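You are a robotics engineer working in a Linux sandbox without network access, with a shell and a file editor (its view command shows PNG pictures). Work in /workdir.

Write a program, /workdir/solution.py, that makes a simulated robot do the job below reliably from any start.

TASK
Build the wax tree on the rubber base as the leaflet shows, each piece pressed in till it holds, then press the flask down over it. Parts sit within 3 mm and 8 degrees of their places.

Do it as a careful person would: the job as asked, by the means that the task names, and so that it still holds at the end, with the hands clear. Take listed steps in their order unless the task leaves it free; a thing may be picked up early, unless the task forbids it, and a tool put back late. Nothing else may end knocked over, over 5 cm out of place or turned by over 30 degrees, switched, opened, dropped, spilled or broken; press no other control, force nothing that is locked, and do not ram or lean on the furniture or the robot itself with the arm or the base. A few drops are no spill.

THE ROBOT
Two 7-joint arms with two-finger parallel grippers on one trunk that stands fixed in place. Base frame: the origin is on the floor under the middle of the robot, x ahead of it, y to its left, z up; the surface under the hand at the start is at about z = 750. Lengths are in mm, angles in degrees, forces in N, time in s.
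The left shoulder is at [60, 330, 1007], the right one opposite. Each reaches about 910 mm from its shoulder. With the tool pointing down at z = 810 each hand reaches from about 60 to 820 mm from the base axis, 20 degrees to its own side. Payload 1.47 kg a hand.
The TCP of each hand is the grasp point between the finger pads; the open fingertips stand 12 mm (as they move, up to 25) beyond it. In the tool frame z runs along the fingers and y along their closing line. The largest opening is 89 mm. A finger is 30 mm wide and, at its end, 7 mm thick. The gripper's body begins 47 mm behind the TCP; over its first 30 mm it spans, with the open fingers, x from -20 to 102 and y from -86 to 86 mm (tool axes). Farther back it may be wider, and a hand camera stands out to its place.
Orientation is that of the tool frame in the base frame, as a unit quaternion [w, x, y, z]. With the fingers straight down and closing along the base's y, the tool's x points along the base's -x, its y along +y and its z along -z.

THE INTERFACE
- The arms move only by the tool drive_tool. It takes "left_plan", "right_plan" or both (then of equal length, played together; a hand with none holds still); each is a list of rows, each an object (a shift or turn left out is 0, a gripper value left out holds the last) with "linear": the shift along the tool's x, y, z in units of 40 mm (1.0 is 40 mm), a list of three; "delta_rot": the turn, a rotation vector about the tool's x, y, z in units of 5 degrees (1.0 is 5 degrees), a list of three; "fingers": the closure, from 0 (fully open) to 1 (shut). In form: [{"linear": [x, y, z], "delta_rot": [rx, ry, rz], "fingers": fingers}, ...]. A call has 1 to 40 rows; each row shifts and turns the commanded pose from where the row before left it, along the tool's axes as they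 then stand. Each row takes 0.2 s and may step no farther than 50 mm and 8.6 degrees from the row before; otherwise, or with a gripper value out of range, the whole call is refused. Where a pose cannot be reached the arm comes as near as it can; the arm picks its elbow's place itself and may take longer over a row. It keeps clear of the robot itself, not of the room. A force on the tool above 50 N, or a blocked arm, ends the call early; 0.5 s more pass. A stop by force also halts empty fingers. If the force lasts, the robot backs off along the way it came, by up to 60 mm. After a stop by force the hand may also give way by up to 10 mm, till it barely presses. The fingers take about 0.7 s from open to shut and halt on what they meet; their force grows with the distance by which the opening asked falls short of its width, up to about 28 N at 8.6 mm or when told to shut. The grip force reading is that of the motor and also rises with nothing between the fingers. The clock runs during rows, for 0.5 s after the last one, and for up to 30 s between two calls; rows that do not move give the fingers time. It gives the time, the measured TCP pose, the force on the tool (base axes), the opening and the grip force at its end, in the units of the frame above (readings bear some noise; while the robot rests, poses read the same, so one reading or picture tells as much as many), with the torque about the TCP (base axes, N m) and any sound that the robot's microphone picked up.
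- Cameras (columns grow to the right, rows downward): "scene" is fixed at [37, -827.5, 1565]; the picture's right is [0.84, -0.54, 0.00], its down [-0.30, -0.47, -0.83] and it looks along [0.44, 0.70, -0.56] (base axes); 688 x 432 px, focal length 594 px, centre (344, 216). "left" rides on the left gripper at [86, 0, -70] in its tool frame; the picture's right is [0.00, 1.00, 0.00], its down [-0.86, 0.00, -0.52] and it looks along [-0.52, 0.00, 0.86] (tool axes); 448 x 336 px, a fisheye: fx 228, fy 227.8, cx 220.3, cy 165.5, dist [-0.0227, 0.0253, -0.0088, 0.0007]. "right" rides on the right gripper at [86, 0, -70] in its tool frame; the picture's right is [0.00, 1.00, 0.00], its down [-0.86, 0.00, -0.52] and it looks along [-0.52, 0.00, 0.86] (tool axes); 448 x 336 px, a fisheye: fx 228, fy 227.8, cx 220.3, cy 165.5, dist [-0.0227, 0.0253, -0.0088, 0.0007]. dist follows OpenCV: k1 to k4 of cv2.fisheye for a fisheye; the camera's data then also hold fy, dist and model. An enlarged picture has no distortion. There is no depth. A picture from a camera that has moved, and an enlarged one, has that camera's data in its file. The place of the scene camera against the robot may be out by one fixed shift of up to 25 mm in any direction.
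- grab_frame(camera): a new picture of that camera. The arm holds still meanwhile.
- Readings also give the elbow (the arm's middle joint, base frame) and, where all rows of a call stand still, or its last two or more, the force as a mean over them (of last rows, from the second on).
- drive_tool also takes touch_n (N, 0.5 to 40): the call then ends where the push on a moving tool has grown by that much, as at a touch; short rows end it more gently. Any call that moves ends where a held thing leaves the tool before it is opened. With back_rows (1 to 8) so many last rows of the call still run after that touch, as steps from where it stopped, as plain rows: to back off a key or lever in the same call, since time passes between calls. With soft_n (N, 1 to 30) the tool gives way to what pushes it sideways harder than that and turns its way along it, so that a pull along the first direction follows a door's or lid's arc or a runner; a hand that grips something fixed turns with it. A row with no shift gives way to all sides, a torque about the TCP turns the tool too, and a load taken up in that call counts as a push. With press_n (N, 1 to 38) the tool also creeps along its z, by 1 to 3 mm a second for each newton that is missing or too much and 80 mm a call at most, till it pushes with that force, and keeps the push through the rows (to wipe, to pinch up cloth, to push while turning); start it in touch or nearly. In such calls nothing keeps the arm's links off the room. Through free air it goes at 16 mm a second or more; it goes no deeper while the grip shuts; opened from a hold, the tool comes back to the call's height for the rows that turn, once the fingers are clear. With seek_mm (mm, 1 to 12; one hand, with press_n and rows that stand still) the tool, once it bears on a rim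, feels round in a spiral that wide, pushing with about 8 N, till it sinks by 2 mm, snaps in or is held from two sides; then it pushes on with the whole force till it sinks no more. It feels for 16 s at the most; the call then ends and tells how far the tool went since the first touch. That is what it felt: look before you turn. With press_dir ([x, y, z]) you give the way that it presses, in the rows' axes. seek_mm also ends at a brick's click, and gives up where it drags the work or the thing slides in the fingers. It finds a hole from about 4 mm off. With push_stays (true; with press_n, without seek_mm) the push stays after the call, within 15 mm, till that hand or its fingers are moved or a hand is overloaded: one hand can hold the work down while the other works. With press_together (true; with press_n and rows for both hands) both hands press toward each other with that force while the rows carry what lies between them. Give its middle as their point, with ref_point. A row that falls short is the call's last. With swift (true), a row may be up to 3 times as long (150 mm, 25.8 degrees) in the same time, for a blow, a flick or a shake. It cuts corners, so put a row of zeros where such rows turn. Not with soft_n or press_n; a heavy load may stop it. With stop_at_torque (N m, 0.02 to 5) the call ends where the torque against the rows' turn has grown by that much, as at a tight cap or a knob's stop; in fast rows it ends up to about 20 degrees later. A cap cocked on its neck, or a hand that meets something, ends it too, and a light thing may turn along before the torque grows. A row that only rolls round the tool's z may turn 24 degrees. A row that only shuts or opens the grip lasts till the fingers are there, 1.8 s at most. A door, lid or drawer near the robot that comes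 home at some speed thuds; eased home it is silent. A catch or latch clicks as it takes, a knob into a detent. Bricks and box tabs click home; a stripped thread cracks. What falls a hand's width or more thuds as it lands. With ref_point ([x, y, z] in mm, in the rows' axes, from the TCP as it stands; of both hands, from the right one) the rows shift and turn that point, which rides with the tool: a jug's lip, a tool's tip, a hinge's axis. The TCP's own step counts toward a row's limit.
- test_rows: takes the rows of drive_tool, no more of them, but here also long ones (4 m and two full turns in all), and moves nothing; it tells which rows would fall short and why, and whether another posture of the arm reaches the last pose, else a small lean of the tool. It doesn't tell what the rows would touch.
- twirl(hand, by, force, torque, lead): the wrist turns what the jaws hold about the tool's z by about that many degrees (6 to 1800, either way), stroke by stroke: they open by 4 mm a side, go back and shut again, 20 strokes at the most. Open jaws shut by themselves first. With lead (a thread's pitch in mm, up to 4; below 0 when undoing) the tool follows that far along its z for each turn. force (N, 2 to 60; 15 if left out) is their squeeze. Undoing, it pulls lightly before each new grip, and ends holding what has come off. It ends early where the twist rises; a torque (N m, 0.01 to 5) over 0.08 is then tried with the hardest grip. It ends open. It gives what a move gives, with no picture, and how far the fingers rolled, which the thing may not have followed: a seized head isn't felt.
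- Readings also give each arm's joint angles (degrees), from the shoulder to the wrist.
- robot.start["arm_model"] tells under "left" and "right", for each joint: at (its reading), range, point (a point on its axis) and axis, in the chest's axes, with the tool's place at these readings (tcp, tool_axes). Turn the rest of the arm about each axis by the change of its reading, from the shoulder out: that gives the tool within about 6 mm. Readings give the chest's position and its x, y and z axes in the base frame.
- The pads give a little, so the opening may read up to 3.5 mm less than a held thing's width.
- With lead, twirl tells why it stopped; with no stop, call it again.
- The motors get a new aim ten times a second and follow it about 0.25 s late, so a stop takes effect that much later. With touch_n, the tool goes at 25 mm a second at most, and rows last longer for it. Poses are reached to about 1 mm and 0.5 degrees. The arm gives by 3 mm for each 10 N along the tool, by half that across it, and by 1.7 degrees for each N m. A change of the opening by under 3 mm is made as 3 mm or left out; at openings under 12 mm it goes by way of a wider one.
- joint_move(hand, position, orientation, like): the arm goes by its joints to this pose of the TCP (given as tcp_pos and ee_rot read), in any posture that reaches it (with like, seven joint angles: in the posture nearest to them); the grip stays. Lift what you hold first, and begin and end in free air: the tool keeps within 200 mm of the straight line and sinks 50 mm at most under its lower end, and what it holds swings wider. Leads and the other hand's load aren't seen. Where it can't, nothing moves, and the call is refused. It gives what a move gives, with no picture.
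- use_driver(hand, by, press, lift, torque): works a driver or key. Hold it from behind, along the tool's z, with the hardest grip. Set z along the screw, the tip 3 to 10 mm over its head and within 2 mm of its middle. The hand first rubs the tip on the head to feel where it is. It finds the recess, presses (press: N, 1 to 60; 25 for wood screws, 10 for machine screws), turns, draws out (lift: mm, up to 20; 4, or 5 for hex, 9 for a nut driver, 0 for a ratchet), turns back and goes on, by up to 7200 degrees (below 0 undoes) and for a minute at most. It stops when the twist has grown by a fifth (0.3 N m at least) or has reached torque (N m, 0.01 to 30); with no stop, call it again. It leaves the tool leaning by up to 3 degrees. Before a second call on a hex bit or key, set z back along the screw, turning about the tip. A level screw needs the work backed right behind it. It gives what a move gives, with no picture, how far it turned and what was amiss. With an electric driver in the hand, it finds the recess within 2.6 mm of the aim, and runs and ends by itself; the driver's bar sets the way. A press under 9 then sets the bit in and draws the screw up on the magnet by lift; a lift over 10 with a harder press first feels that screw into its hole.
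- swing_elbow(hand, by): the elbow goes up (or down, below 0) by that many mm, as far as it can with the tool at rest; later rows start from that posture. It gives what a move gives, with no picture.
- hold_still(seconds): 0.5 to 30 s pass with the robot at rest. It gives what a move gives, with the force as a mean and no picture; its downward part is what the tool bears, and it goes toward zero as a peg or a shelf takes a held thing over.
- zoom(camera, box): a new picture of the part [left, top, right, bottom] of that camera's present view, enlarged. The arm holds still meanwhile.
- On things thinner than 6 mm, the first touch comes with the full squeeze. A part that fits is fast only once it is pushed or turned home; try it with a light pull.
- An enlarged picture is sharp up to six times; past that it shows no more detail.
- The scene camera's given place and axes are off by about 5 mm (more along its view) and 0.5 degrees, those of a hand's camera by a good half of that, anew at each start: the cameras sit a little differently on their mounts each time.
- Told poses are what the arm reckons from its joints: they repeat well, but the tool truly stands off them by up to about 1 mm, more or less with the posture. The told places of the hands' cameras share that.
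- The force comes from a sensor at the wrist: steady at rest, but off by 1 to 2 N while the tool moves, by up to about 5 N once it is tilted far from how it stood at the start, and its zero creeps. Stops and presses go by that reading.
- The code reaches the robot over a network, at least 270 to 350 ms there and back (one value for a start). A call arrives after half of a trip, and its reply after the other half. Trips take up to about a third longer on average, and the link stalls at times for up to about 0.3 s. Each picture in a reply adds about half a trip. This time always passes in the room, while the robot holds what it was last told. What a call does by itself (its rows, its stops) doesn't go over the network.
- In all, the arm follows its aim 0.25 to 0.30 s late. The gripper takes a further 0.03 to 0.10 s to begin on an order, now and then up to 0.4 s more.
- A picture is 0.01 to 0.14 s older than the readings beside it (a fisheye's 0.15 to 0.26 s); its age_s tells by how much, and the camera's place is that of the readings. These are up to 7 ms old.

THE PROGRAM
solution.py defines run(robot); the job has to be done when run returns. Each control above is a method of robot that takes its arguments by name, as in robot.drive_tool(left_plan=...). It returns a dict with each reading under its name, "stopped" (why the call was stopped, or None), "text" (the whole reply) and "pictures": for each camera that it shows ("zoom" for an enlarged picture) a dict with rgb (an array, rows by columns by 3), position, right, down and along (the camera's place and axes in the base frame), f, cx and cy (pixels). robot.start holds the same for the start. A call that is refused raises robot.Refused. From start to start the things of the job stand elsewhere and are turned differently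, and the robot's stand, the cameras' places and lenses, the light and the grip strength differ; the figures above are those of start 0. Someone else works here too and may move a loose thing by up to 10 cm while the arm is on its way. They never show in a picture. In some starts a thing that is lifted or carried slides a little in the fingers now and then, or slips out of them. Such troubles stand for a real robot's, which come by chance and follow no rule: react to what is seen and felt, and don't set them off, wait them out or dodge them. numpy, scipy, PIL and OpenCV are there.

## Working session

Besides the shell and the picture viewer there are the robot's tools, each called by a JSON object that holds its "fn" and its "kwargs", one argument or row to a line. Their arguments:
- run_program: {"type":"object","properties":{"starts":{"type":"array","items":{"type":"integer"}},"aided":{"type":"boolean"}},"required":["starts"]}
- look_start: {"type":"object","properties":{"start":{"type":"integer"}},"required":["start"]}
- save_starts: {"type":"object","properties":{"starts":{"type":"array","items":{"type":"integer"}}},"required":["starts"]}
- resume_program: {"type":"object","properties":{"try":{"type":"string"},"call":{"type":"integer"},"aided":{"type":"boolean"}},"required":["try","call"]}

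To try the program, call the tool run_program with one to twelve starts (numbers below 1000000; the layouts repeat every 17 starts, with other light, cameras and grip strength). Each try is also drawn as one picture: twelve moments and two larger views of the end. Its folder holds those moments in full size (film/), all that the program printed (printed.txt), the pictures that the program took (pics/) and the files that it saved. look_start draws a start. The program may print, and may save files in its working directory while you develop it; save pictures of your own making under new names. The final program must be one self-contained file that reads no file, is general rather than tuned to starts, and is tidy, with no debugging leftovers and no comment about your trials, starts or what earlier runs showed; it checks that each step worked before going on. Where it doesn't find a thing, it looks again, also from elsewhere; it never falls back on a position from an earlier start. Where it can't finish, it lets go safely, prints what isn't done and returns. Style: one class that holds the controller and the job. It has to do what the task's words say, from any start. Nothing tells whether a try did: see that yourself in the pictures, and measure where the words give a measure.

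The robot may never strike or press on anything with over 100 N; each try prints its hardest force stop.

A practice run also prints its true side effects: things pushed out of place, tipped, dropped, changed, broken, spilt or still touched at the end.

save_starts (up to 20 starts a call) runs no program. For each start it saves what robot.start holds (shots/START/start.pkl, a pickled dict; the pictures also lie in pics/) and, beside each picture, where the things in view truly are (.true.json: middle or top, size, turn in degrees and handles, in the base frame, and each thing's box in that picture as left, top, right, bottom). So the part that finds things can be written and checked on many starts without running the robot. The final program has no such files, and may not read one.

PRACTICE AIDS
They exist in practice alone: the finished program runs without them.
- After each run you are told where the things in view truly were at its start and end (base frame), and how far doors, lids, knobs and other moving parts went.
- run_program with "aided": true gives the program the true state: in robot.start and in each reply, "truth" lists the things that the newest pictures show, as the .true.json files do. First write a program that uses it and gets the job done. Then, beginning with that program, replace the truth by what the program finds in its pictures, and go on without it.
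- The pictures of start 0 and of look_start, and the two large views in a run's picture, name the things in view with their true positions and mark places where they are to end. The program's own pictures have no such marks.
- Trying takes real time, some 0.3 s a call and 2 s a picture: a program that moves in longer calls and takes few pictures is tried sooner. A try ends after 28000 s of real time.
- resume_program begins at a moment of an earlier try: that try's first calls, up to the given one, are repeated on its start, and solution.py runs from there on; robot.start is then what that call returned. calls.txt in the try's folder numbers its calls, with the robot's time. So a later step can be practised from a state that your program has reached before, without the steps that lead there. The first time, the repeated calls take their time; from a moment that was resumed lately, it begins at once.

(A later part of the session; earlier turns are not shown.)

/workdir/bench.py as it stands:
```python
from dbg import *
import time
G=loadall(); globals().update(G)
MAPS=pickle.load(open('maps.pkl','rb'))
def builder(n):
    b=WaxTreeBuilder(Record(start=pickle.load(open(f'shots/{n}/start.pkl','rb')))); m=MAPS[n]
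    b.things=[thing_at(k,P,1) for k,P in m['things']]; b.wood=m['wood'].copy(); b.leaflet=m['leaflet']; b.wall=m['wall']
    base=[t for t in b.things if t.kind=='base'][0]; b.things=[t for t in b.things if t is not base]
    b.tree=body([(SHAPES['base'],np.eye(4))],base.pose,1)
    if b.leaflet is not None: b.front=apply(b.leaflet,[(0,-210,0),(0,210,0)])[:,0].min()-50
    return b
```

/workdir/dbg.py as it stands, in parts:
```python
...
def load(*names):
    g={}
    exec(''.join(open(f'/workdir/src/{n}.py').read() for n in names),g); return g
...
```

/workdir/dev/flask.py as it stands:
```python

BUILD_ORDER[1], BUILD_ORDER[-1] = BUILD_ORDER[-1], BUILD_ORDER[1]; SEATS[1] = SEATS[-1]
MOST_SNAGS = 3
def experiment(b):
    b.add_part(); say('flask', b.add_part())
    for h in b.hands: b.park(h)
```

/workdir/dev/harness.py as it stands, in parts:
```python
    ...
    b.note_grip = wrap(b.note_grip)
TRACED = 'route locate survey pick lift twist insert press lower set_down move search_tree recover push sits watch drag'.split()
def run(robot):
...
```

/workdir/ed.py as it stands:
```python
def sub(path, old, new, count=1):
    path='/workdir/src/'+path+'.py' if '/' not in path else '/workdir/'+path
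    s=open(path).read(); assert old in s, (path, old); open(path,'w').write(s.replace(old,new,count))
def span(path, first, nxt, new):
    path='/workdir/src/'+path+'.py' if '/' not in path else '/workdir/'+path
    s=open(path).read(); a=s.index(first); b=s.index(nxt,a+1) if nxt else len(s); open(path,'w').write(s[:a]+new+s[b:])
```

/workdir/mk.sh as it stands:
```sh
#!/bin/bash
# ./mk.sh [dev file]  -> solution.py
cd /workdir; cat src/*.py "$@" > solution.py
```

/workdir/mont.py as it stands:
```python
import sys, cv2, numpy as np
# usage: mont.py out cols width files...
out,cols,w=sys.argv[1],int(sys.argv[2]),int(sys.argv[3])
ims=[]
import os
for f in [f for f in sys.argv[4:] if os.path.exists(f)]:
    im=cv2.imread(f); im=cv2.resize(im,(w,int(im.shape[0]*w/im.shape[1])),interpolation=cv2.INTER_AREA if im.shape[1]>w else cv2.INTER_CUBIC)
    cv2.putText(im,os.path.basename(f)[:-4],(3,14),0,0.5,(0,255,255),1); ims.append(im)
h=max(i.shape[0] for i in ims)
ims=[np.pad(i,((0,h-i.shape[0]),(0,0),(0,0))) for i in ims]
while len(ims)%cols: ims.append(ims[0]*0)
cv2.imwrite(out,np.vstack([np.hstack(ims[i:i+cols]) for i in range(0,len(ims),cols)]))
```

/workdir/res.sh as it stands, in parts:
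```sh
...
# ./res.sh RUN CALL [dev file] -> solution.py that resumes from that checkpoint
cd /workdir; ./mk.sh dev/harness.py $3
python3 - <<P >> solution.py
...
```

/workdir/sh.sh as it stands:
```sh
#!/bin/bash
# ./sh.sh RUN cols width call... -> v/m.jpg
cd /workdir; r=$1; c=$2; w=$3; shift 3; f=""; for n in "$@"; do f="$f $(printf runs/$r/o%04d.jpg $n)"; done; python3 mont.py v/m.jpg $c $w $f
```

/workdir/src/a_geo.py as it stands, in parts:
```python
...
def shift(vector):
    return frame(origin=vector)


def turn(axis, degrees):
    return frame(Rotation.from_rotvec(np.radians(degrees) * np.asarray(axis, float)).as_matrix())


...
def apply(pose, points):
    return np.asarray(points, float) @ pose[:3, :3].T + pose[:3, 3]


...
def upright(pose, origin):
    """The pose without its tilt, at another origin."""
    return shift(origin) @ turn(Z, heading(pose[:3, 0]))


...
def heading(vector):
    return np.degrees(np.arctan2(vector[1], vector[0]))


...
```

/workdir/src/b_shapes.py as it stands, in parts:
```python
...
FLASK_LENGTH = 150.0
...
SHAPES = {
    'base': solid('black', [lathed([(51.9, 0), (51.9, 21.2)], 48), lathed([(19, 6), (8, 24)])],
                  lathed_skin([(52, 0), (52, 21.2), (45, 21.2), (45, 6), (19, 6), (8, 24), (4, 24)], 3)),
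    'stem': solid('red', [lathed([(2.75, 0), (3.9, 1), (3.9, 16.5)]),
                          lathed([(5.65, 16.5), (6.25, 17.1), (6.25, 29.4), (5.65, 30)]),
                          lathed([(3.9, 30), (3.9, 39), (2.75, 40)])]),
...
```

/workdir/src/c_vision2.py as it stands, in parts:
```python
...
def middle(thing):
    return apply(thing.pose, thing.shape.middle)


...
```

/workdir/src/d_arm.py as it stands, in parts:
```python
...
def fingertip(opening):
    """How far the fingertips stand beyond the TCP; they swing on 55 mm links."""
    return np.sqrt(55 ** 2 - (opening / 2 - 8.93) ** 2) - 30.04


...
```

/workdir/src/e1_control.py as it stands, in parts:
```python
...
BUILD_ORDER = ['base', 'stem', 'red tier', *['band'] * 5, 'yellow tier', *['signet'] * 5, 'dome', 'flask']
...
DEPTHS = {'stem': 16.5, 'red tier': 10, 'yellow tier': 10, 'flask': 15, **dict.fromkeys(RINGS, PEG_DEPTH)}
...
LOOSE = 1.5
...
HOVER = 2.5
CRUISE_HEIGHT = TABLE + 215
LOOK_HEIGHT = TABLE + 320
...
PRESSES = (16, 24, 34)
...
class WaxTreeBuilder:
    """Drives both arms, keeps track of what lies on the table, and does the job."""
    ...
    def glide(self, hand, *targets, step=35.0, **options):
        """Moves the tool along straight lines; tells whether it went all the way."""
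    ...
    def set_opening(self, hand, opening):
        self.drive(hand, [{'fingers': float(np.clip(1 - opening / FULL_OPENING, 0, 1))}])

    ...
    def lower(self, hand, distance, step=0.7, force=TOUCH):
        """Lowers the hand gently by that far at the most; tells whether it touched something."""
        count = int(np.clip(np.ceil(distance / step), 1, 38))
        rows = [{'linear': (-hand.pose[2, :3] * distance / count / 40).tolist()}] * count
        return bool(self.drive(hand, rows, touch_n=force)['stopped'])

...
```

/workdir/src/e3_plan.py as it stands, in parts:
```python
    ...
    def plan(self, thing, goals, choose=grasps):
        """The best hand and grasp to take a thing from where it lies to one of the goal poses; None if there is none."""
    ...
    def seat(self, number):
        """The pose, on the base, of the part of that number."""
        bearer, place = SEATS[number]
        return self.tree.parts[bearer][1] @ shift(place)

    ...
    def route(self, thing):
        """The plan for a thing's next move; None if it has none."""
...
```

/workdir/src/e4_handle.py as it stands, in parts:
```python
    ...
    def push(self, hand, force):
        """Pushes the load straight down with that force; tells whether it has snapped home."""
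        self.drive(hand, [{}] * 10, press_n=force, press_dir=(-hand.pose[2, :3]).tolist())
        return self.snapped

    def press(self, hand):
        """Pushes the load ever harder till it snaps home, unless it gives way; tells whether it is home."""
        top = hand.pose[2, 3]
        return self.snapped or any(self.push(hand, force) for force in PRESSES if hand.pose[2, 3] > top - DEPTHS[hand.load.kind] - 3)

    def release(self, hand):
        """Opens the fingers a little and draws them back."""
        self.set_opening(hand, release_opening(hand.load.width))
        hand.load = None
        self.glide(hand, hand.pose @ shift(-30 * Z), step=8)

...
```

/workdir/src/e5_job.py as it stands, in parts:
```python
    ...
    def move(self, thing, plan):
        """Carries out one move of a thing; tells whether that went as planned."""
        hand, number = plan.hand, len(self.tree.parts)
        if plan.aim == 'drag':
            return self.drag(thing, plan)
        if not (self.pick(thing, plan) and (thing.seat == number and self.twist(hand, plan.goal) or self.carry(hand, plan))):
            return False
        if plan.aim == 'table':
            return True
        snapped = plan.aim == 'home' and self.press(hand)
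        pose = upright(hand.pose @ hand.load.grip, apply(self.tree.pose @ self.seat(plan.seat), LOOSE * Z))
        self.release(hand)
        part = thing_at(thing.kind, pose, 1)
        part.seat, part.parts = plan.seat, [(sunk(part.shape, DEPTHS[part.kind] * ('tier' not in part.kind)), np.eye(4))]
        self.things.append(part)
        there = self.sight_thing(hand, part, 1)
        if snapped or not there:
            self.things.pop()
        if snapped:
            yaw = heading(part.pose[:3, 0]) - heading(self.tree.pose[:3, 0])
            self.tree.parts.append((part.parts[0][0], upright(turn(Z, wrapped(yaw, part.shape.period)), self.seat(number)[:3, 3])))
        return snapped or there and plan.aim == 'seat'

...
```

```bash
cd /workdir; for s in 0 2; do cut -c1-200 runs/026_start$s/log.txt; done; grep -v guess runs/026_start1/log.txt | cut -c1-200
```

```text
[38 54] survey None missing 0 wall 584 front 701 (61s)
[38 54] === part 0 base
[42 86] locate  base [448.6 166.8 762. ] tilt 0 s1.00 m1.00 (7s)
[42 86] === part 1 flask
[48 96] locate  flask [ 615.1 -152.   794.5] tilt 90 s0.78 m0.60 (8s)
[48 96] route None flask (1s)
[48 96] === part 1 flask
[52 106] locate  flask [ 614.  -151.6  794.5] tilt 90 s0.78 m0.60 (8s)
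[52 106] route None flask (1s)
[52 106] === part 1 flask
[56 116] locate  flask [ 614.  -151.4  794.5] tilt 90 s0.78 m0.60 (7s)
[56 116] route None flask (1s)
[56 116] !! ERROR snags
[56 116] END
[38 57] survey None missing 0 wall 638 front 781 (63s)
[38 57] === part 0 base
[42 91] locate  base [749.2 255.2 762. ] tilt 0 s0.99 m0.99 (7s)
[42 91] === part 1 flask
[48 103] locate  flask [819.1 -90.6 794.5] tilt 90 s0.74 m0.62 (6s)
[48 103] route None flask (1s)
[48 103] === part 1 flask
[52 112] locate  flask [818.9 -90.4 794.5] tilt 90 s0.74 m0.63 (6s)
[52 112] route None flask (1s)
[52 112] === part 1 flask
[56 121] locate  flask [818.9 -90.4 794.5] tilt 90 s0.73 m0.62 (5s)
[56 121] route None flask (1s)
[56 121] !! ERROR snags
[56 121] END
[38 58] survey None missing 0 wall 584 front 736 (57s)
[38 58] === part 0 base
[42 89] locate  base [612.5 167.9 762. ] tilt 0 s0.99 m0.99 (7s)
[42 89] === part 1 flask
[48 101] locate  flask [ 673.2 -184.2  794.5] tilt 90 s0.72 m0.63 (8s)
[48 101] route  flask table None grasps left room 6.0 6.0 ease 23 z[ 0.1 -0.2 -1. ] take[ 21  60   1  74 108  61 -18] put[  7 -12   0 144  18  40 -65] (1s)
[55 120]   fit sight_thing | m1.36 n0 s1 0.9 -0.7 -0.3 -0.0 -1.3 0.0
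[57 124]   fit sight_thing | m1.35 n0 s1 -1.8 -3.2 -0.1 0.2 -1.0 -0.0
[59 128]  pick True l [ 694.6 -103.6  833.8] o6.0 F[-2.2  0.9  0.2] (9s)
[61 130]   fit examine | m1.32 n0 s0 -1.7 0.9 3.3 0.8 -0.5 1.4
[61 130]   GRIP True m1.32 [-1.8 -1.8  2.4  0.8 -0.5  1.4]
[61 130]  lift True l [ 695.  -104.4  858.8] o6.0 F[-2.2  0.5 -3.3] (2s)
[66 140]   fit examine | m1.38 n0 s1 -0.3 0.0 0.7 -1.3 1.1 -0.9
[66 140]   GRIP True m1.38 [ 1.7  3.6  2.3 -1.3  1.1 -0.9]
[68 147]    touch row 14
[68 147]   lower True l [459.6 241.7 905.3] o6.0 F[-0.5  0.  -2.6] tip[-115.9   92.4   -1.8] (1s)
[70 151]  set_down True l [456.2 248.5 934.6] o12.8 F[-0.9 -0.5  0.1] (9s)
[70 151] move True l [456.2 248.5 934.6] o12.8 F[-0.9 -0.5  0.1] (20s)
[70 151] === part 1 flask
[77 163] locate  flask [497.2 262.4 825. ] tilt 0 s0.43 m0.65 (8s)
[77 163] route  flask home 1 grasps left room 6.0 6.0 ease 24 z[-0. -0. -1.] take[  8   6   0 119   0  53  98] put[ 15  31   0  83   0  65 105] (3s)
[83 179]   fit sight_thing | m1.57 n0 s1 0.4 -0.6 -0.1 0.3 -0.3 -0.7
[85 183]   fit sight_thing | m1.52 n0 s1 -0.7 -0.8 -0.3 -0.1 0.2 0.0
[87 187]  pick True l [539.5 260.  902.8] o5.6 F[-0.2 -1.3 -0.1] (8s)
[89 190]   fit examine | m1.30 n0 s0 -0.3 0.0 1.5 -1.8 1.2 -1.2
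[89 190]   GRIP True m1.30 [ 1.8  4.5  2.8 -1.8  1.2 -1.2]
[89 190]  lift True l [539.7 260.4 928.3] o5.2 F[-0.2 -0.4 -3.7] (2s)
[92 194]   fit tree_stays | m0.67 n181 s92 2.4 2.9 0.1 -0.0 -0.0 -0.3
[95 205]   watch None watching eye [-214.5  -58.    94.3] (4s)
[97 205]   fit sight_up | m1.00 n102 s102 0.4 0.3 -0.0 -0.0 -0.0 0.0 | m0.80 n0 s0 0.0 -0.8 1.1 0.5 -0.9 0.5
[100 211]   fit sight_up | m1.00 n123 s123 0.4 0.7 -0.0 -0.0 -0.0 0.0 | m1.11 n0 s0 0.3 0.8 -0.8 0.3 0.2 -1.8
[103 216]   fit sight_up | m0.84 n201 s183 0.0 0.3 -0.0 -0.0 -0.0 0.0 | m1.25 n0 s0 0.6 0.3 -1.8 -0.1 -0.1 -0.2
[106 220]   fit sight_up | m0.77 n273 s225 -1.9 -2.6 0.1 -0.0 -0.0 0.0 | m1.15 n0 s0 -0.0 0.4 1.0 0.3 -0.1 0.0
[109 224]   fit sight_up | m0.78 n293 s244 -0.3 0.1 0.1 -0.0 -0.0 0.0 | m1.13 n0 s0 -0.1 0.0 -0.1 -0.0 0.0 0.3
[112 227]   fit sight_up | m0.79 n292 s246 -0.2 -0.4 0.1 -0.0 -0.0 0.0 | m1.13 n0 s0 -0.4 0.1 -0.1 0.0 -0.0 0.6
[115 230]   fit sight_up | m0.79 n293 s245 0.1 0.1 0.1 -0.0 -0.0 0.0 | m1.13 n0 s0 0.0 -0.0 0.0 -0.0 0.0 -0.0
[117 239]   lower False l [655.6 168.8 911.7] o5.2 F[ 0.  -0.2  0.8] tip[0.1 0.1 8.3] (2s)
[119 239]   fit sight_up | m0.80 n301 s256 -0.0 0.4 0.0 -0.0 -0.0 0.1 | m1.15 n0 s0 -0.3 0.3 -0.9 0.1 -0.3 1.0
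[119 239]   sits True l [655.5 168.7 911.6] o5.2 F[ 0.  -0.2  0.8] tip[ 0.  -0.6  9.3] (0s)
[119 239]  insert True l [655.5 168.7 911.6] o5.2 F[ 0.  -0.2  0.8] (34s)
[120 244]   push False l [657.5 169.3 910.8] o5.6 F[ 0.2  0.1 13.1] tip[ 1.9 -0.4  8.4] (2s)
[121 246]   push False l [658.2 169.  910.6] o5.6 F[-1.9  0.7 21.2] tip[ 2.8 -0.5  8.2] (2s)
[122 249]   push False l [658.9 168.4 904.1] o5.6 F[-2.9  1.3 27. ] tip[ 3.5 -1.1  1.7] (2s)
[122 249]  press !! False l [658.9 168.4 904.1] o5.6 F[-2.9  1.3 27. ] (5s)
[125 254]  fit sight_thing | m1.00 n25 s25 0.2 0.0 -0.0 -0.0 0.0 -0.0 | m1.34 n0 s0 -1.4 0.2 -0.1 1.0 0.3 1.6
[125 254] move !! False l [655.3 169.2 911.3] o12.8 F[-0.4 -0.2 -0.3] (51s)
[125 254] recover None l [655.3 169.2 911.3] o12.8 F[-0.4 -0.2 -0.3] (0s)
[125 254] === part 1 flask
[125 254] locate  flask [613.6 169.6 832.5] tilt 0 s0.00 m1.34 (0s)
[125 254] route  flask home 1 grasps left room 6.0 6.0 ease 24 z[-0. -0. -1.] take[ 15  31   0  83   0  65 105] put[ 15  31   0  83   0  65 105] (1s)
[133 269]   fit sight_thing | m0.93 n55 s49 1.1 1.6 -0.0 -0.0 0.0 -0.0 | m1.72 n0 s1 0.5 0.1 0.0 0.7 -0.6 -0.6
[135 273]   fit sight_thing | m1.00 n35 s35 0.1 -0.0 -0.0 0.0 0.0 0.0 | m1.54 n0 s1 -1.0 -1.3 -0.1 0.9 -0.5 0.8
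[137 277]  pick True l [657.1 171.8 909.6] o5.6 F[-2.2 -0.3 -0.2] (8s)
[138 278]  twist True l [657.3 171.7 909.6] o5.6 F[-3.  -0.7 -0.1] (1s)
[139 281]   push False l [659.8 170.9 908.7] o6.0 F[-4.3 -0.7 16.1] tip[2.5 0.3 6.6] (1s)
[140 284]   push False l [661.3 170.2 908.1] o6.0 F[-6.   0.2 24.4] tip[ 4.6 -0.7  5.9] (1s)
[141 287]   push False l [661.8 169.2 895.7] o6.8 F[-7.3  0.6 30.3] tip[ 4.9 -2.5 -6.5] (2s)
[141 287]  press !! False l [661.8 169.2 895.7] o6.8 F[-7.3  0.6 30.3] (4s)
[144 291]  fit sight_thing | m1.00 n28 s28 0.3 -0.2 -0.0 0.0 0.0 -0.0 | m1.41 n0 s1 0.5 -1.6 0.1 1.1 -0.1 0.3
[144 291] move !! False l [658.2 171.3 900.6] o12.8 F[-0.4  0.1 -0.3] (15s)
[144 291] recover None l [658.2 171.3 900.6] o12.8 F[-0.4  0.1 -0.3] (0s)
[144 291] === part 1 flask
[144 291] locate  flask [615.1 170.9 832.5] tilt 0 s0.00 m1.41 (0s)
[144 291] route  flask home 1 grasps left room 6.0 6.0 ease 25 z[-0.  0. -1.] take[17 31  0 83  0 65 62] put[17 31  0 84  0 64 62] (1s)
[149 300]   fit sight_thing | m0.98 n54 s52 2.3 -1.6 -0.0 0.0 0.0 -0.0 | m1.69 n0 s1 1.0 -2.4 0.0 0.4 -0.6 -1.0
[151 304]   fit sight_thing | m1.00 n34 s34 -0.0 -0.1 0.0 0.0 -0.0 0.0 | m1.60 n0 s1 -1.1 -1.0 -0.1 0.1 -0.8 1.0
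[153 308]  pick True l [647.  139.3 910. ] o5.2 F[-1.8  0.6 -0.1] (7s)
[154 310]  twist True l [647.2 139.8 910.2] o5.2 F[-1.6  0.9  0. ] (1s)
[155 313]   push False l [648.8 138.4 908.9] o5.2 F[-4.   1.  15.5] tip[ 0.8 -0.8  6.4] (2s)
[156 316]   push False l [650.6 137.5 908.6] o5.6 F[-5.2  0.3 24.7] tip[ 3.7 -1.3  5.9] (1s)
[157 318]   push False l [651.5 137.1 895.7] o6.4 F[-6.9  1.8 30.3] tip[ 5.4 -0.7 -6.9] (1s)
[157 318]  press !! False l [651.5 137.1 895.7] o6.4 F[-6.9  1.8 30.3] (4s)
[160 323]  fit sight_thing | m1.00 n27 s27 0.2 -0.3 -0.0 0.0 0.0 -0.0 | m1.41 n0 s1 0.4 -1.8 -0.1 0.3 -0.6 1.8
[160 323] move !! False l [647.7 139.1 900.9] o12.8 F[-0.4  0.  -0.3] (14s)
[160 323] recover None l [647.7 139.1 900.9] o12.8 F[-0.4  0.  -0.3] (0s)
[160 323] !! ERROR snags
[160 323] END
```

```bash
cd /workdir && cat > /tmp/e.py <<'EOF'
from ed import *
span('e4_handle', "    def press(self", "    def release(", '''    def press(self, hand, travel):
        """Pushes ever harder till the part snaps home, unless it gives by more than that; tells whether it is home."""
        top = hand.pose[2, 3]
        return self.snapped or any(self.push(hand, force) for force in PRESSES if hand.pose[2, 3] > top - travel - 3)

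    def press_flask(self, hand):
        """Presses the flask home with a fingertip on each side of its rim; tells whether it is home."""
        above = apply(self.tree.pose @ self.seat(-1), (FLASK_LENGTH + DEPTHS['flask'] + fingertip(STRADDLE)) * Z)
        tool = upright(hand.pose, above) @ turn(X, 180)
        self.glide(hand, shift(20 * Z) @ tool)
        self.set_opening(hand, STRADDLE)
        home = self.glide(hand, tool, step=8) and self.lower(hand, DEPTHS['flask'] + 4) and self.press(hand, DEPTHS['flask'])
        self.glide(hand, shift(20 * Z) @ tool, step=8)
        return home

''')
sub('e4_handle', '"""Pushes the load straight down with that force; tells whether it has snapped home."""', '"""Pushes straight down with that force; tells whether the part has snapped home."""')
sub('e5_job', '''        snapped = plan.aim == 'home' and self.press(hand)
        pose = upright(hand.pose @ hand.load.grip, apply(self.tree.pose @ self.seat(plan.seat), LOOSE * Z))
        self.release(hand)
''', '''        snapped = plan.aim == 'home' and thing.kind != 'flask' and self.press(hand, DEPTHS[thing.kind])
        pose = upright(hand.pose @ hand.load.grip, apply(self.tree.pose @ self.seat(plan.seat), LOOSE * Z))
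        self.release(hand)
        snapped = self.press_flask(hand) if thing.kind == 'flask' else snapped
''')
sub('e1_control', "CRUISE_HEIGHT =", "# The opening at which both fingertips stand on the flask's rim.\nSTRADDLE = 79.0\nCRUISE_HEIGHT =")
sub('dev/harness.py', "watch drag'", "watch drag press_flask'")
EOF
PYTHONPATH=. python3 /tmp/e.py
cat >> dev/flask.py <<'EOF'
WaxTreeBuilder.seat0 = WaxTreeBuilder.seat
EOF
cat > t_flask.py <<'EOF'
from bench import *
from multiprocessing import Pool
import sys
def one(n):
    b=builder(n); t0=time.time(); out='S%d base%s '%(n,np.int32(b.tree.pose[:2,3]))
    for kind in BUILD_ORDER[1:-1]: b.tree.parts.append((SHAPES[kind],b.seat(len(b.tree.parts))))
    b.things=[t for t in b.things if t.kind=='flask']; t=b.things[0]
    out+='flask%s h%.0f:'%(np.int32(middle(t)[:2]),heading(t.pose[:3,2]))
    for k in range(3):
        p=b.route(t)
        if p is None: out+=' STUCK'; break
        out+=' %s %s (%.1f,%.1f,e%.0f) z%s'%(p.aim,p.hand.name,p.room,p.there,p.comfort,p.grasp.tool[:3,2].round(1))
        if p.aim=='home': break
        t.pose=p.goal; out+=' at%s'%np.int32(middle(t)[:2])
    return out+' %.0fs'%(time.time()-t0)
if __name__=='__main__':
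    with Pool(2) as P:
        for r in P.imap(one,[int(a) for a in sys.argv[1:]] or range(17)): print(r)
EOF
export OMP_NUM_THREADS=1 OPENBLAS_NUM_THREADS=1; python3 t_flask.py; sed -i '$d' dev/flask.py; ./mk.sh dev/harness.py dev/flask.py
```

```text
S0 base[449 167] flask[ 613 -151] h142: table left (6.0,6.0,e9) z[ 0.9 -0.4  0. ] at[586 140] home left (6.0,6.0,e25) z[ 0. -0. -1.] 12s
S1 base[613 169] flask[ 673 -183] h88: table right (6.0,6.0,e17) z[ 0.  1. -0.] at[ 497 -140] table left (6.0,6.0,e18) z[ 0. -0. -1.] at[497 240] table left (6.0,6.0,e25) z[ 0. -0. -1.] at[497 280] 18s
S2 base[749 256] flask[817 -91] h137: table left (6.0,6.0,e21) z[ 0.5 -0.8 -0. ] at[545 -40] home left (6.0,4.7,e21) z[ 0.  -0.3 -1. ] 20s
S3 base[655 166] flask[634 -91] h5: table left (6.0,6.0,e23) z[ 1.   0.1 -0. ] at[506 180] table left (6.0,6.0,e25) z[ 0. -0. -1.] at[466 180] table left (6.0,6.0,e25) z[ 0. -0. -1.] at[506 180] 16s
S4 base[628  33] flask[ 650 -257] h132: table left (6.0,6.0,e12) z[ 0.5 -0.9 -0. ] at[494 100] home left (6.0,6.0,e18) z[ 0. -0. -1.] 14s
S5 base[688 179] flask[ 557 -142] h97: table left (6.0,6.0,e23) z[ 0.1 -1.   0. ] at[497 140] home left (6.0,6.0,e22) z[ 0. -0. -1.] 17s
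S6 base[587 128] flask[ 714 -164] h-8: table left (6.0,6.0,e22) z[ 1.  -0.1 -0. ] at[548 220] table left (6.0,6.0,e24) z[ 0. -0. -1.] at[648  40] table left (6.0,6.0,e25) z[ 0.  0. -1.] at[548 220] 16s
S7 base[598 198] flask[391 -98] h25: table left (6.0,6.0,e24) z[0.9 0.4 0. ] at[447 180] table left (6.0,6.0,e25) z[ 0. -0. -1.] at[407 180] table left (6.0,6.0,e25) z[ 0. -0. -1.] at[447 180] 15s
S8 base[671  95] flask[ 533 -254] h-6: table left (6.0,6.0,e23) z[ 1.  -0.1 -0. ] at[494  99] table left (6.0,6.0,e25) z[ 0. -0. -1.] at[534  99] table left (6.0,6.0,e25) z[ 0. -0. -1.] at[494  99] 15s
S9 base[594 126] flask[ 488 -117] h149: table left (6.0,6.0,e7) z[ 0.9 -0.5  0. ] at[446 140] home left (6.0,6.0,e25) z[ 0. -0. -1.] 14s
S10 base[717  85] flask[ 636 -246] h144: table left (6.0,6.0,e22) z[ 0.9 -0.4  0. ] at[550 100] home left (6.0,6.0,e20) z[ 0.  -0.3 -1. ] 16s
S11 base[564 230] flask[ 625 -148] h10: table left (6.0,6.0,e22) z[ 1.   0.2 -0. ] at[435 180] table left (6.0,6.0,e25) z[ 0. -0. -1.] at[395 180] table left (6.0,6.0,e25) z[ 0. -0. -1.] at[435 180] 16s
S12 base[623  89] flask[ 660 -227] h152: table left (6.0,6.0,e9) z[ 0.9 -0.5  0. ] at[477 100] home left (6.0,6.0,e20) z[ 0. -0. -1.] 15s
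S13 base[655 221] flask[545 -96] h125: table right (6.0,6.0,e24) z[ 0.6 -0.8  0. ] at[573 -80] home left (6.0,6.0,e18) z[ 0. -0. -1.] 16s
S14 base[648 147] flask[ 503 -167] h52: table right (6.0,6.0,e12) z[ 0.6  0.8 -0. ] at[500 160] table left (6.0,6.0,e21) z[ 0. -0. -1.] at[460 160] table left (6.0,6.0,e25) z[ 0. -0. -1.] at[500 160] 14s
S15 base[377  83] flask[ 603 -234] h114: table left (6.0,6.0,e23) z[ 0.2 -1.  -0. ] at[520 100] home left (6.0,6.0,e25) z[ 0. -0. -1.] 13s
S16 base[602 124] flask[ 692 -228] h120: table left (6.0,6.0,e17) z[ 0.5 -0.9 -0. ] at[ 494 -180] home left (6.0,6.0,e19) z[-0. -0. -1.] 13s
```

{"fn": "run_program", "kwargs": {
  "starts": [1,3]
}}

```text
start 1: the program ran to its end; ended at 402 s after 186 calls; force stops 0; side effects: none; picture: runs/027_start1/film.png
truly, at the start (base frame, mm): rubber sprue base middle [613.0, 169.0, 762.0], turned -175.0 degrees; wax stem middle [457.0, 144.0, 756.0], turned 16.0 degrees; red wax tier middle [544.0, 441.0, 785.0], turned -12.0 degrees; wax band middle [485.0, 24.0, 772.0], turned -90.0 degrees; wax band middle [525.0, -24.0, 772.0], turned -90.0 degrees; wax band middle [565.0, 24.0, 772.0], turned -90.0 degrees; wax band middle [605.0, -24.0, 772.0], turned -90.0 degrees; wax band middle [645.0, 24.0, 772.0], turned -90.0 degrees; yellow wax tier middle [691.0, 422.0, 773.0], turned -85.0 degrees; wax signet middle [542.0, -68.0, 753.0], turned 125.0 degrees; wax signet middle [420.0, 0.0, 753.0], turned 148.0 degrees; wax signet middle [622.0, 81.0, 753.0], turned -172.0 degrees; wax signet middle [501.0, -143.0, 753.0], turned -3.0 degrees; wax signet middle [595.0, -178.0, 753.0], turned 14.0 degrees; wax dome middle [510.0, 147.0, 754.0], turned -5.0 degrees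; perforated flask middle [674.0, -183.0, 794.0], turned -179.0 degrees
truly, at the end (base frame, mm): rubber sprue base middle [613.0, 169.0, 762.0], turned -175.0 degrees; wax stem middle [457.0, 144.0, 756.0], turned 16.0 degrees; red wax tier middle [544.0, 441.0, 785.0], turned -12.0 degrees; wax band middle [485.0, 24.0, 772.0], turned -90.0 degrees; wax band middle [525.0, -24.0, 772.0], turned -90.0 degrees; wax band middle [565.0, 24.0, 772.0], turned -90.0 degrees; wax band middle [605.0, -24.0, 772.0], turned -90.0 degrees; wax band middle [645.0, 24.0, 772.0], turned -90.0 degrees; yellow wax tier middle [691.0, 422.0, 773.0], turned -85.0 degrees; wax signet middle [542.0, -68.0, 753.0], turned 125.0 degrees; wax signet middle [420.0, 0.0, 753.0], turned 148.0 degrees; wax signet middle [622.0, 81.0, 753.0], turned -172.0 degrees; wax signet middle [501.0, -143.0, 753.0], turned -3.0 degrees; wax signet middle [594.0, -178.0, 753.0], turned 14.0 degrees; wax dome middle [510.0, 147.0, 754.0], turned -5.0 degrees; perforated flask middle [613.0, 169.0, 833.0], turned -154.0 degrees

start 3: the program ran to its end; ended at 280 s after 130 calls; force stops 0; side effects: none; picture: runs/027_start3/film.png
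truly, at the start (base frame, mm): rubber sprue base middle [655.0, 166.0, 762.0], turned -7.0 degrees; wax stem middle [627.0, 263.0, 756.0], turned -87.0 degrees; red wax tier middle [456.0, 454.0, 778.0], turned -132.0 degrees; wax band middle [435.0, 74.0, 772.0], turned -90.0 degrees; wax band middle [475.0, 26.0, 772.0], turned -90.0 degrees; wax band middle [515.0, 74.0, 772.0], turned -90.0 degrees; wax band middle [555.0, 26.0, 772.0], turned -90.0 degrees; wax band middle [595.0, 74.0, 772.0], turned -90.0 degrees; yellow wax tier middle [475.0, 275.0, 773.0], turned -91.0 degrees; wax signet middle [380.0, -58.0, 753.0], turned 74.0 degrees; wax signet middle [699.0, -199.0, 753.0], turned 83.0 degrees; wax signet middle [384.0, 187.0, 753.0], turned -139.0 degrees; wax signet middle [515.0, -27.0, 753.0], turned 111.0 degrees; wax signet middle [672.0, 0.0, 753.0], turned -35.0 degrees; wax dome middle [694.0, 316.0, 754.0], turned 32.0 degrees; perforated flask middle [633.0, -89.0, 794.0], turned 146.0 degrees
truly, at the end (base frame, mm): rubber sprue base middle [656.0, 165.0, 762.0], turned -7.0 degrees; wax stem middle [627.0, 263.0, 756.0], turned -87.0 degrees; red wax tier middle [456.0, 454.0, 778.0], turned -132.0 degrees; wax band middle [435.0, 74.0, 772.0], turned -90.0 degrees; wax band middle [475.0, 26.0, 772.0], turned -90.0 degrees; wax band middle [515.0, 74.0, 772.0], turned -90.0 degrees; wax band middle [555.0, 26.0, 772.0], turned -90.0 degrees; wax band middle [595.0, 74.0, 772.0], turned -90.0 degrees; yellow wax tier middle [475.0, 275.0, 773.0], turned -91.0 degrees; wax signet middle [380.0, -58.0, 753.0], turned 74.0 degrees; wax signet middle [699.0, -199.0, 753.0], turned 83.0 degrees; wax signet middle [384.0, 187.0,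 753.0], turned -139.0 degrees; wax signet middle [516.0, -28.0, 753.0], turned 111.0 degrees; wax signet middle [671.0, 1.0, 753.0], turned -35.0 degrees; wax dome middle [694.0, 316.0, 754.0], turned 32.0 degrees; perforated flask middle [656.0, 165.0, 833.0], turned -64.0 degrees
```

```bash
cd /workdir && for s in 1 3; do grep -v "guess\|fit \|GRIP T" runs/027_start$s/log.txt | cut -c1-170 | tail -n +5; done
```

```text
[48 101] locate  flask [ 673.  -184.   794.5] tilt 90 s0.72 m0.64 (8s)
[48 101] route  flask table None grasps left room 6.0 6.0 ease 23 z[ 0.1 -0.2 -1. ] take[ 21  60   1  74 108  61 -18] put[  7 -12   0 145  18  40 -65] (1s)
[57 122]  pick !! False l [695.6 -81.2 835.8] o19.6 F[-2.   0.4 -0.1] (7s)
[57 122] move !! False l [695.6 -81.2 835.8] o19.6 F[-2.   0.4 -0.1] (7s)
[57 122] recover None l [695.6 -81.2 835.8] o19.6 F[-2.   0.4 -0.1] (0s)
[57 122] === part 1 flask
[63 134] locate  flask [ 669.4 -183.9  794.5] tilt 90 s0.64 m0.41 (8s)
[63 134] route  flask table None grasps left room 4.3 6.0 ease 23 z[ 0.1 -0.2 -1. ] take[ 21  59   1  75 108  61 -18] put[  7 -12   0 145  18  40 -65] (1s)
[74 159]  pick True l [693.6 -92.6 833.5] o5.6 F[-2.8 -0.3  0.4] (8s)
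[76 162]  lift True l [694.3 -92.8 858.9] o5.6 F[-2.1  0.6 -3.3] (2s)
[81 174]   touch row 4 
[82 175]    touch row 4 
[82 175]   lower True l [455.8 246.6 927.8] o5.6 F[-0.8 -0.2 -2.8] tip[-117.9   93.2   26.2] (1s)
[84 178]  set_down True l [454.3 259.1 954.7] o12.8 F[-1.  -0.3 -0.1] (7s)
[84 178] move True l [454.3 259.1 954.7] o12.8 F[-1.  -0.3 -0.1] (17s)
[84 178] === part 1 flask
[91 190] locate  flask [477.  242.2 825. ] tilt 0 s0.35 m0.66 (8s)
[91 190] route  flask home 1 grasps left room 6.0 6.0 ease 24 z[-0. -0. -1.] take[ 10   4   0 123   0  52 100] put[ 15  31   0  83   0  65 105] (5s)
[101 217]  pick True l [518.7 241.5 903.7] o5.2 F[-1.5  0.2  0.9] (12s)
[103 219]  lift True l [519.  241.3 929. ] o5.2 F[-0.8  0.2 -3.6] (2s)
[109 234]   watch None watching eye [-215.1  -58.1   94.6] (6s)
[111 234]  insert !! False l [ 656.5  171.9 1081.1] o5.2 F[-0.7 -0.2 -3.6] (18s)
[113 242]  lift True l [ 657.5  171.5 1106.3] o5.2 F[-0.5 -0.2 -3.8] (5s)
[125 270]   watch None watching eye [  57.8 -215.2   93.4] (6s)
[127 270]  insert !! False l [ 602.3  218.3 1104.7] o5.2 F[-0.8  0.  -3.6] (22s)
[129 278]  lift True l [ 602.7  217.5 1129.6] o5.2 F[-0.4 -0.1 -3.7] (5s)
[137 301]   watch None watching eye [-215.2  -58.    93.6] (5s)
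[139 301]  insert !! False l [ 658.6  171.2 1082.1] o5.2 F[-0.1 -0.1 -3.7] (14s)
[141 305]  lift True l [ 659.3  171.2 1107.2] o5.2 F[-0.3  0.  -3.6] (6s)
[153 334]   watch None watching eye [-193.3 -111.8   94.9] (5s)
[169 366]    touch row 25
[169 366]   lower True l [645.2 198.2 912.7] o5.2 F[-0.3 -0.2 -1.8] tip[ 1.  -0.1  8.7] (3s)
[171 366]   sits True l [645.2 197.8 912.9] o5.2 F[-0.3 -0.2 -1.8] tip[ 0.4 -0.5  9.8] (0s)
[171 366]  insert True l [645.2 197.8 912.9] o5.2 F[-0.3 -0.2 -1.8] (43s)
[177 381]    touch row 21
[177 381]   lower True l [613.3 169.  924.9] o79.6 F[-0.3  0.2  0.6] (2s)
[178 385]     heard: snap 16 [('heard', 'snap')]
[178 385]    push True l [614.2 168.7 923. ] o81.6 F[-5.6  0.7 16. ] (2s)
[178 385]   press True l [614.2 168.7 923. ] o81.6 F[-5.6  0.7 16. ] (2s)
[179 386]   !! stopped drive_tool stopped in row 3 (left hand): the held thing left the tool; the commanded pose is now the measured one
[179 386]  press_flask True l [612.5 168.6 929.9] o79.2 F[-0.1 -0.1  0.4] (7s)
[180 386] move True l [612.4 168.6 929.4] o79.2 F[-0.1 -0.1  0.4] (152s)
[180 386] flask True
[186 402] END
[48 99] locate  flask [633.9 -91.9 794.5] tilt 90 s0.84 m0.67 (8s)
[48 99] route  flask table None grasps left room 6.0 6.0 ease 23 z[ 0. -0. -1.] take[  60   47   -1  103 -111   77 -116] put[ 50  24   0  95   0  60 -39] (1s)
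[59 126]  pick True l [553.5 -95.8 836.6] o5.2 F[-0.8  0.2  1.7] (8s)
[61 129]  lift True l [553.2 -95.9 862.5] o5.2 F[-0.4  0.3 -1.8] (2s)
[68 146]    touch row 15
[68 146]   lower True l [ 426.7 -119.9  904. ] o5.2 F[ 0.  -0.3 -2.4] tip[-186.7 -286.2  147.7] (2s)
[70 149]  set_down True l [ 426.4 -119.   934.6] o12.7 F[-0.1  0.1  0.3] (9s)
[70 149] move True l [ 426.4 -119.   934.6] o12.7 F[-0.1  0.1  0.3] (20s)
[70 149] === part 1 flask
[76 159] locate  flask [ 468.6 -122.4  825. ] tilt 0 s0.36 m0.62 (9s)
[76 159] route  flask home 1 grasps left room 6.0 6.0 ease 24 z[ 0.  0. -1.] take[ 71  43 -39  74  27  71 120] put[ -19   31   40   91  -22   64 -123] (8s)
[87 194]  pick True l [ 510.8 -123.1  902.9] o5.6 F[ 0.1 -0.7  0.5] (12s)
[89 196]  lift True l [ 511.  -123.6  927.3] o5.6 F[ 0.  -0.1 -3.4] (3s)
[96 216]   watch None watching eye [  58.4 -214.2   93.4] (6s)
[112 243]   lower False l [634.  202.1 913.2] o5.6 F[ 0.   0.2 -3. ] tip[ 0.4 -0.2  5.6] (3s)
[114 243]   sits True l [633.9 202.1 913. ] o5.6 F[ 0.   0.2 -3. ] tip[ 0.7 -0.   6.5] (0s)
[114 243]  insert True l [633.9 202.1 913. ] o5.6 F[ 0.   0.2 -3. ] (41s)
[120 258]    touch row 22
[120 258]   lower True l [655.9 164.5 924.7] o79.2 F[-0.5 -0.1  1.3] (2s)
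[121 261]    push False l [657.3 165.2 925.6] o74.3 F[-2.8  1.5 13.3] (3s)
[122 264]     heard: snap 24 [('heard', 'snap')]
[122 264]    push True l [657.2 163.6 923.3] o78.8 F[-7.6  2.7 26.3] (2s)
[122 264]   press True l [657.2 163.6 923.3] o78.8 F[-7.6  2.7 26.3] (5s)
[123 265]   !! stopped drive_tool stopped in row 4 (left hand): the held thing left the tool; the commanded pose is now the measured one
[123 265]  press_flask True l [655.  165.9 923.6] o79.7 F[-0.3 -0.1  0.7] (10s)
[124 265] move True l [655.3 165.6 923.4] o79.7 F[-0.3 -0.1  0.7] (69s)
[124 265] flask True
[130 280] END
```

```bash
cd /workdir && grep "fit \|GRIP" runs/027_start1/log.txt | cut -c1-150 | head -34;  ./sh.sh 027_start1 5 384 55 57 70 72 76 80 110 111 127 139
```

```text
[55 119]   fit sight_thing | m1.36 n0 s1 1.0 -0.8 -0.6 0.0 -0.9 -0.1
[57 122]   fit sight_thing | m0.67 n0 s0 -1.6 0.2 -2.8 -1.5 0.7 -3.1
[70 152]   fit sight_thing | m1.37 n0 s1 -0.2 -1.1 -0.2 -0.3 -3.7 0.1
[72 155]   fit sight_thing | m1.11 n0 s0 -2.6 -1.4 0.0 -0.1 1.2 -0.6
[76 162]   fit examine | m0.88 n0 s0 0.1 0.0 0.1 2.3 -3.3 2.7
[76 162]   GRIP True m0.88 [-5.4 -7.3 -4.   2.3 -3.3  2.7]
[80 171]   fit examine | m0.65 n0 s0 1.5 0.2 0.5 7.5 -4.3 1.5
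[80 171]   GRIP True m0.65 [ -6.3 -17.5 -10.6   7.5  -4.3   1.5]
[97 209]   fit sight_thing | m1.54 n0 s1 0.6 -1.1 -0.4 0.1 -0.7 -0.8
[99 212]   fit sight_thing | m1.60 n0 s1 0.0 -0.6 -0.6 -0.1 0.1 0.1
[103 219]   fit examine | m1.24 n0 s0 -0.1 0.6 1.6 -1.6 1.0 0.5
[103 219]   GRIP True m1.24 [ 2.8  4.6  2.7 -1.6  1.   0.5]
[106 224]   fit tree_stays | m0.69 n175 s92 0.7 3.1 0.0 -0.0 -0.0 -0.2
[111 234]   fit sight_up | m1.00 n101 s101 0.6 0.3 -0.0 -0.0 -0.0 -0.0 | m0.49 n0 s0 1.6 -0.6 3.3 -7.2 9.7 2.8
[111 234]   GRIP True m0.49 [24.  11.2 26.  -3.6  2.1 17.3]
[113 242]   fit examine | m0.58 n0 s0 -0.4 -0.0 0.4 -0.8 1.8 -4.5
[113 242]   GRIP True m0.58 [ 2.9  0.2 -0.2 -0.8  1.8 -4.5]
[122 260]   fit tree_stays | m0.71 n129 s74 -3.8 -0.9 0.0 0.0 -0.0 -0.6
[127 270]   fit sight_up | m1.00 n108 s108 -0.0 0.5 -0.0 -0.0 -0.0 0.0 | m0.50 n0 s0 0.3 0.4 4.0 -4.8 6.1 2.7
[127 270]   GRIP True m0.50 [-29.3 -14.  -22.5   4.3  -4.1 -14. ]
[129 278]   fit examine | m1.23 n0 s0 0.5 0.6 -1.4 0.1 -0.1 0.1
[134 292]   fit tree_stays | m0.67 n176 s89 4.1 -0.3 0.1 -0.0 -0.0 -0.2
[139 301]   fit sight_up | m1.00 n103 s103 0.5 0.3 -0.0 -0.0 -0.0 0.0 | m0.51 n0 s0 0.7 -0.2 1.8 -6.2 9.7 4.3
[139 301]   GRIP True m0.51 [27.8 16.5  4.4 -6.3  9.8  4.2]
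[141 305]   fit examine | m0.33 n0 s-0 1.1 -0.2 2.5 3.4 -0.0 4.6
[141 305]   GRIP True m0.33 [ 0.6 -4.9 21.8  4.3 -4.4 11.1]
[150 325]   fit tree_stays | m0.56 n124 s42 -2.3 0.1 0.0 -0.0 0.0 0.1
[155 334]   fit sight_up | m0.97 n109 s108 0.5 1.0 -0.0 -0.0 0.0 0.0 | m0.44 n0 s0 2.2 -0.3 3.8 -5.0 7.1 0.4
[155 334]   GRIP True m0.44 [-29.2 -10.6 -26.    3.3  -4.4  -5.7]
[158 344]   fit sight_up | m0.95 n123 s120 0.2 0.6 -0.0 -0.0 0.0 0.0 | m1.09 n0 s0 0.5 0.3 -1.1 0.2 -0.1 0.1
[161 349]   fit sight_up | m0.77 n200 s174 0.0 -0.2 0.0 -0.0 0.0 0.1 | m1.17 n0 s0 -0.1 0.4 -0.3 0.3 0.0 0.3
[164 354]   fit sight_up | m0.85 n276 s244 -0.6 -2.4 0.1 -0.0 -0.0 0.0 | m1.21 n0 s0 -0.5 0.2 -0.7 0.1 -0.1 1.5
[167 357]   fit sight_up | m0.90 n295 s271 -0.3 -0.0 0.0 -0.0 -0.0 -0.0 | m1.20 n0 s0 0.4 -0.0 -0.2 0.0 -0.0 -0.4
[171 366]   fit sight_up | m0.91 n300 s279 0.3 -0.3 0.0 -0.0 -0.0 0.1 | m1.24 n0 s0 -0.1 0.3 -0.6 0.3 -0.2 0.6
```

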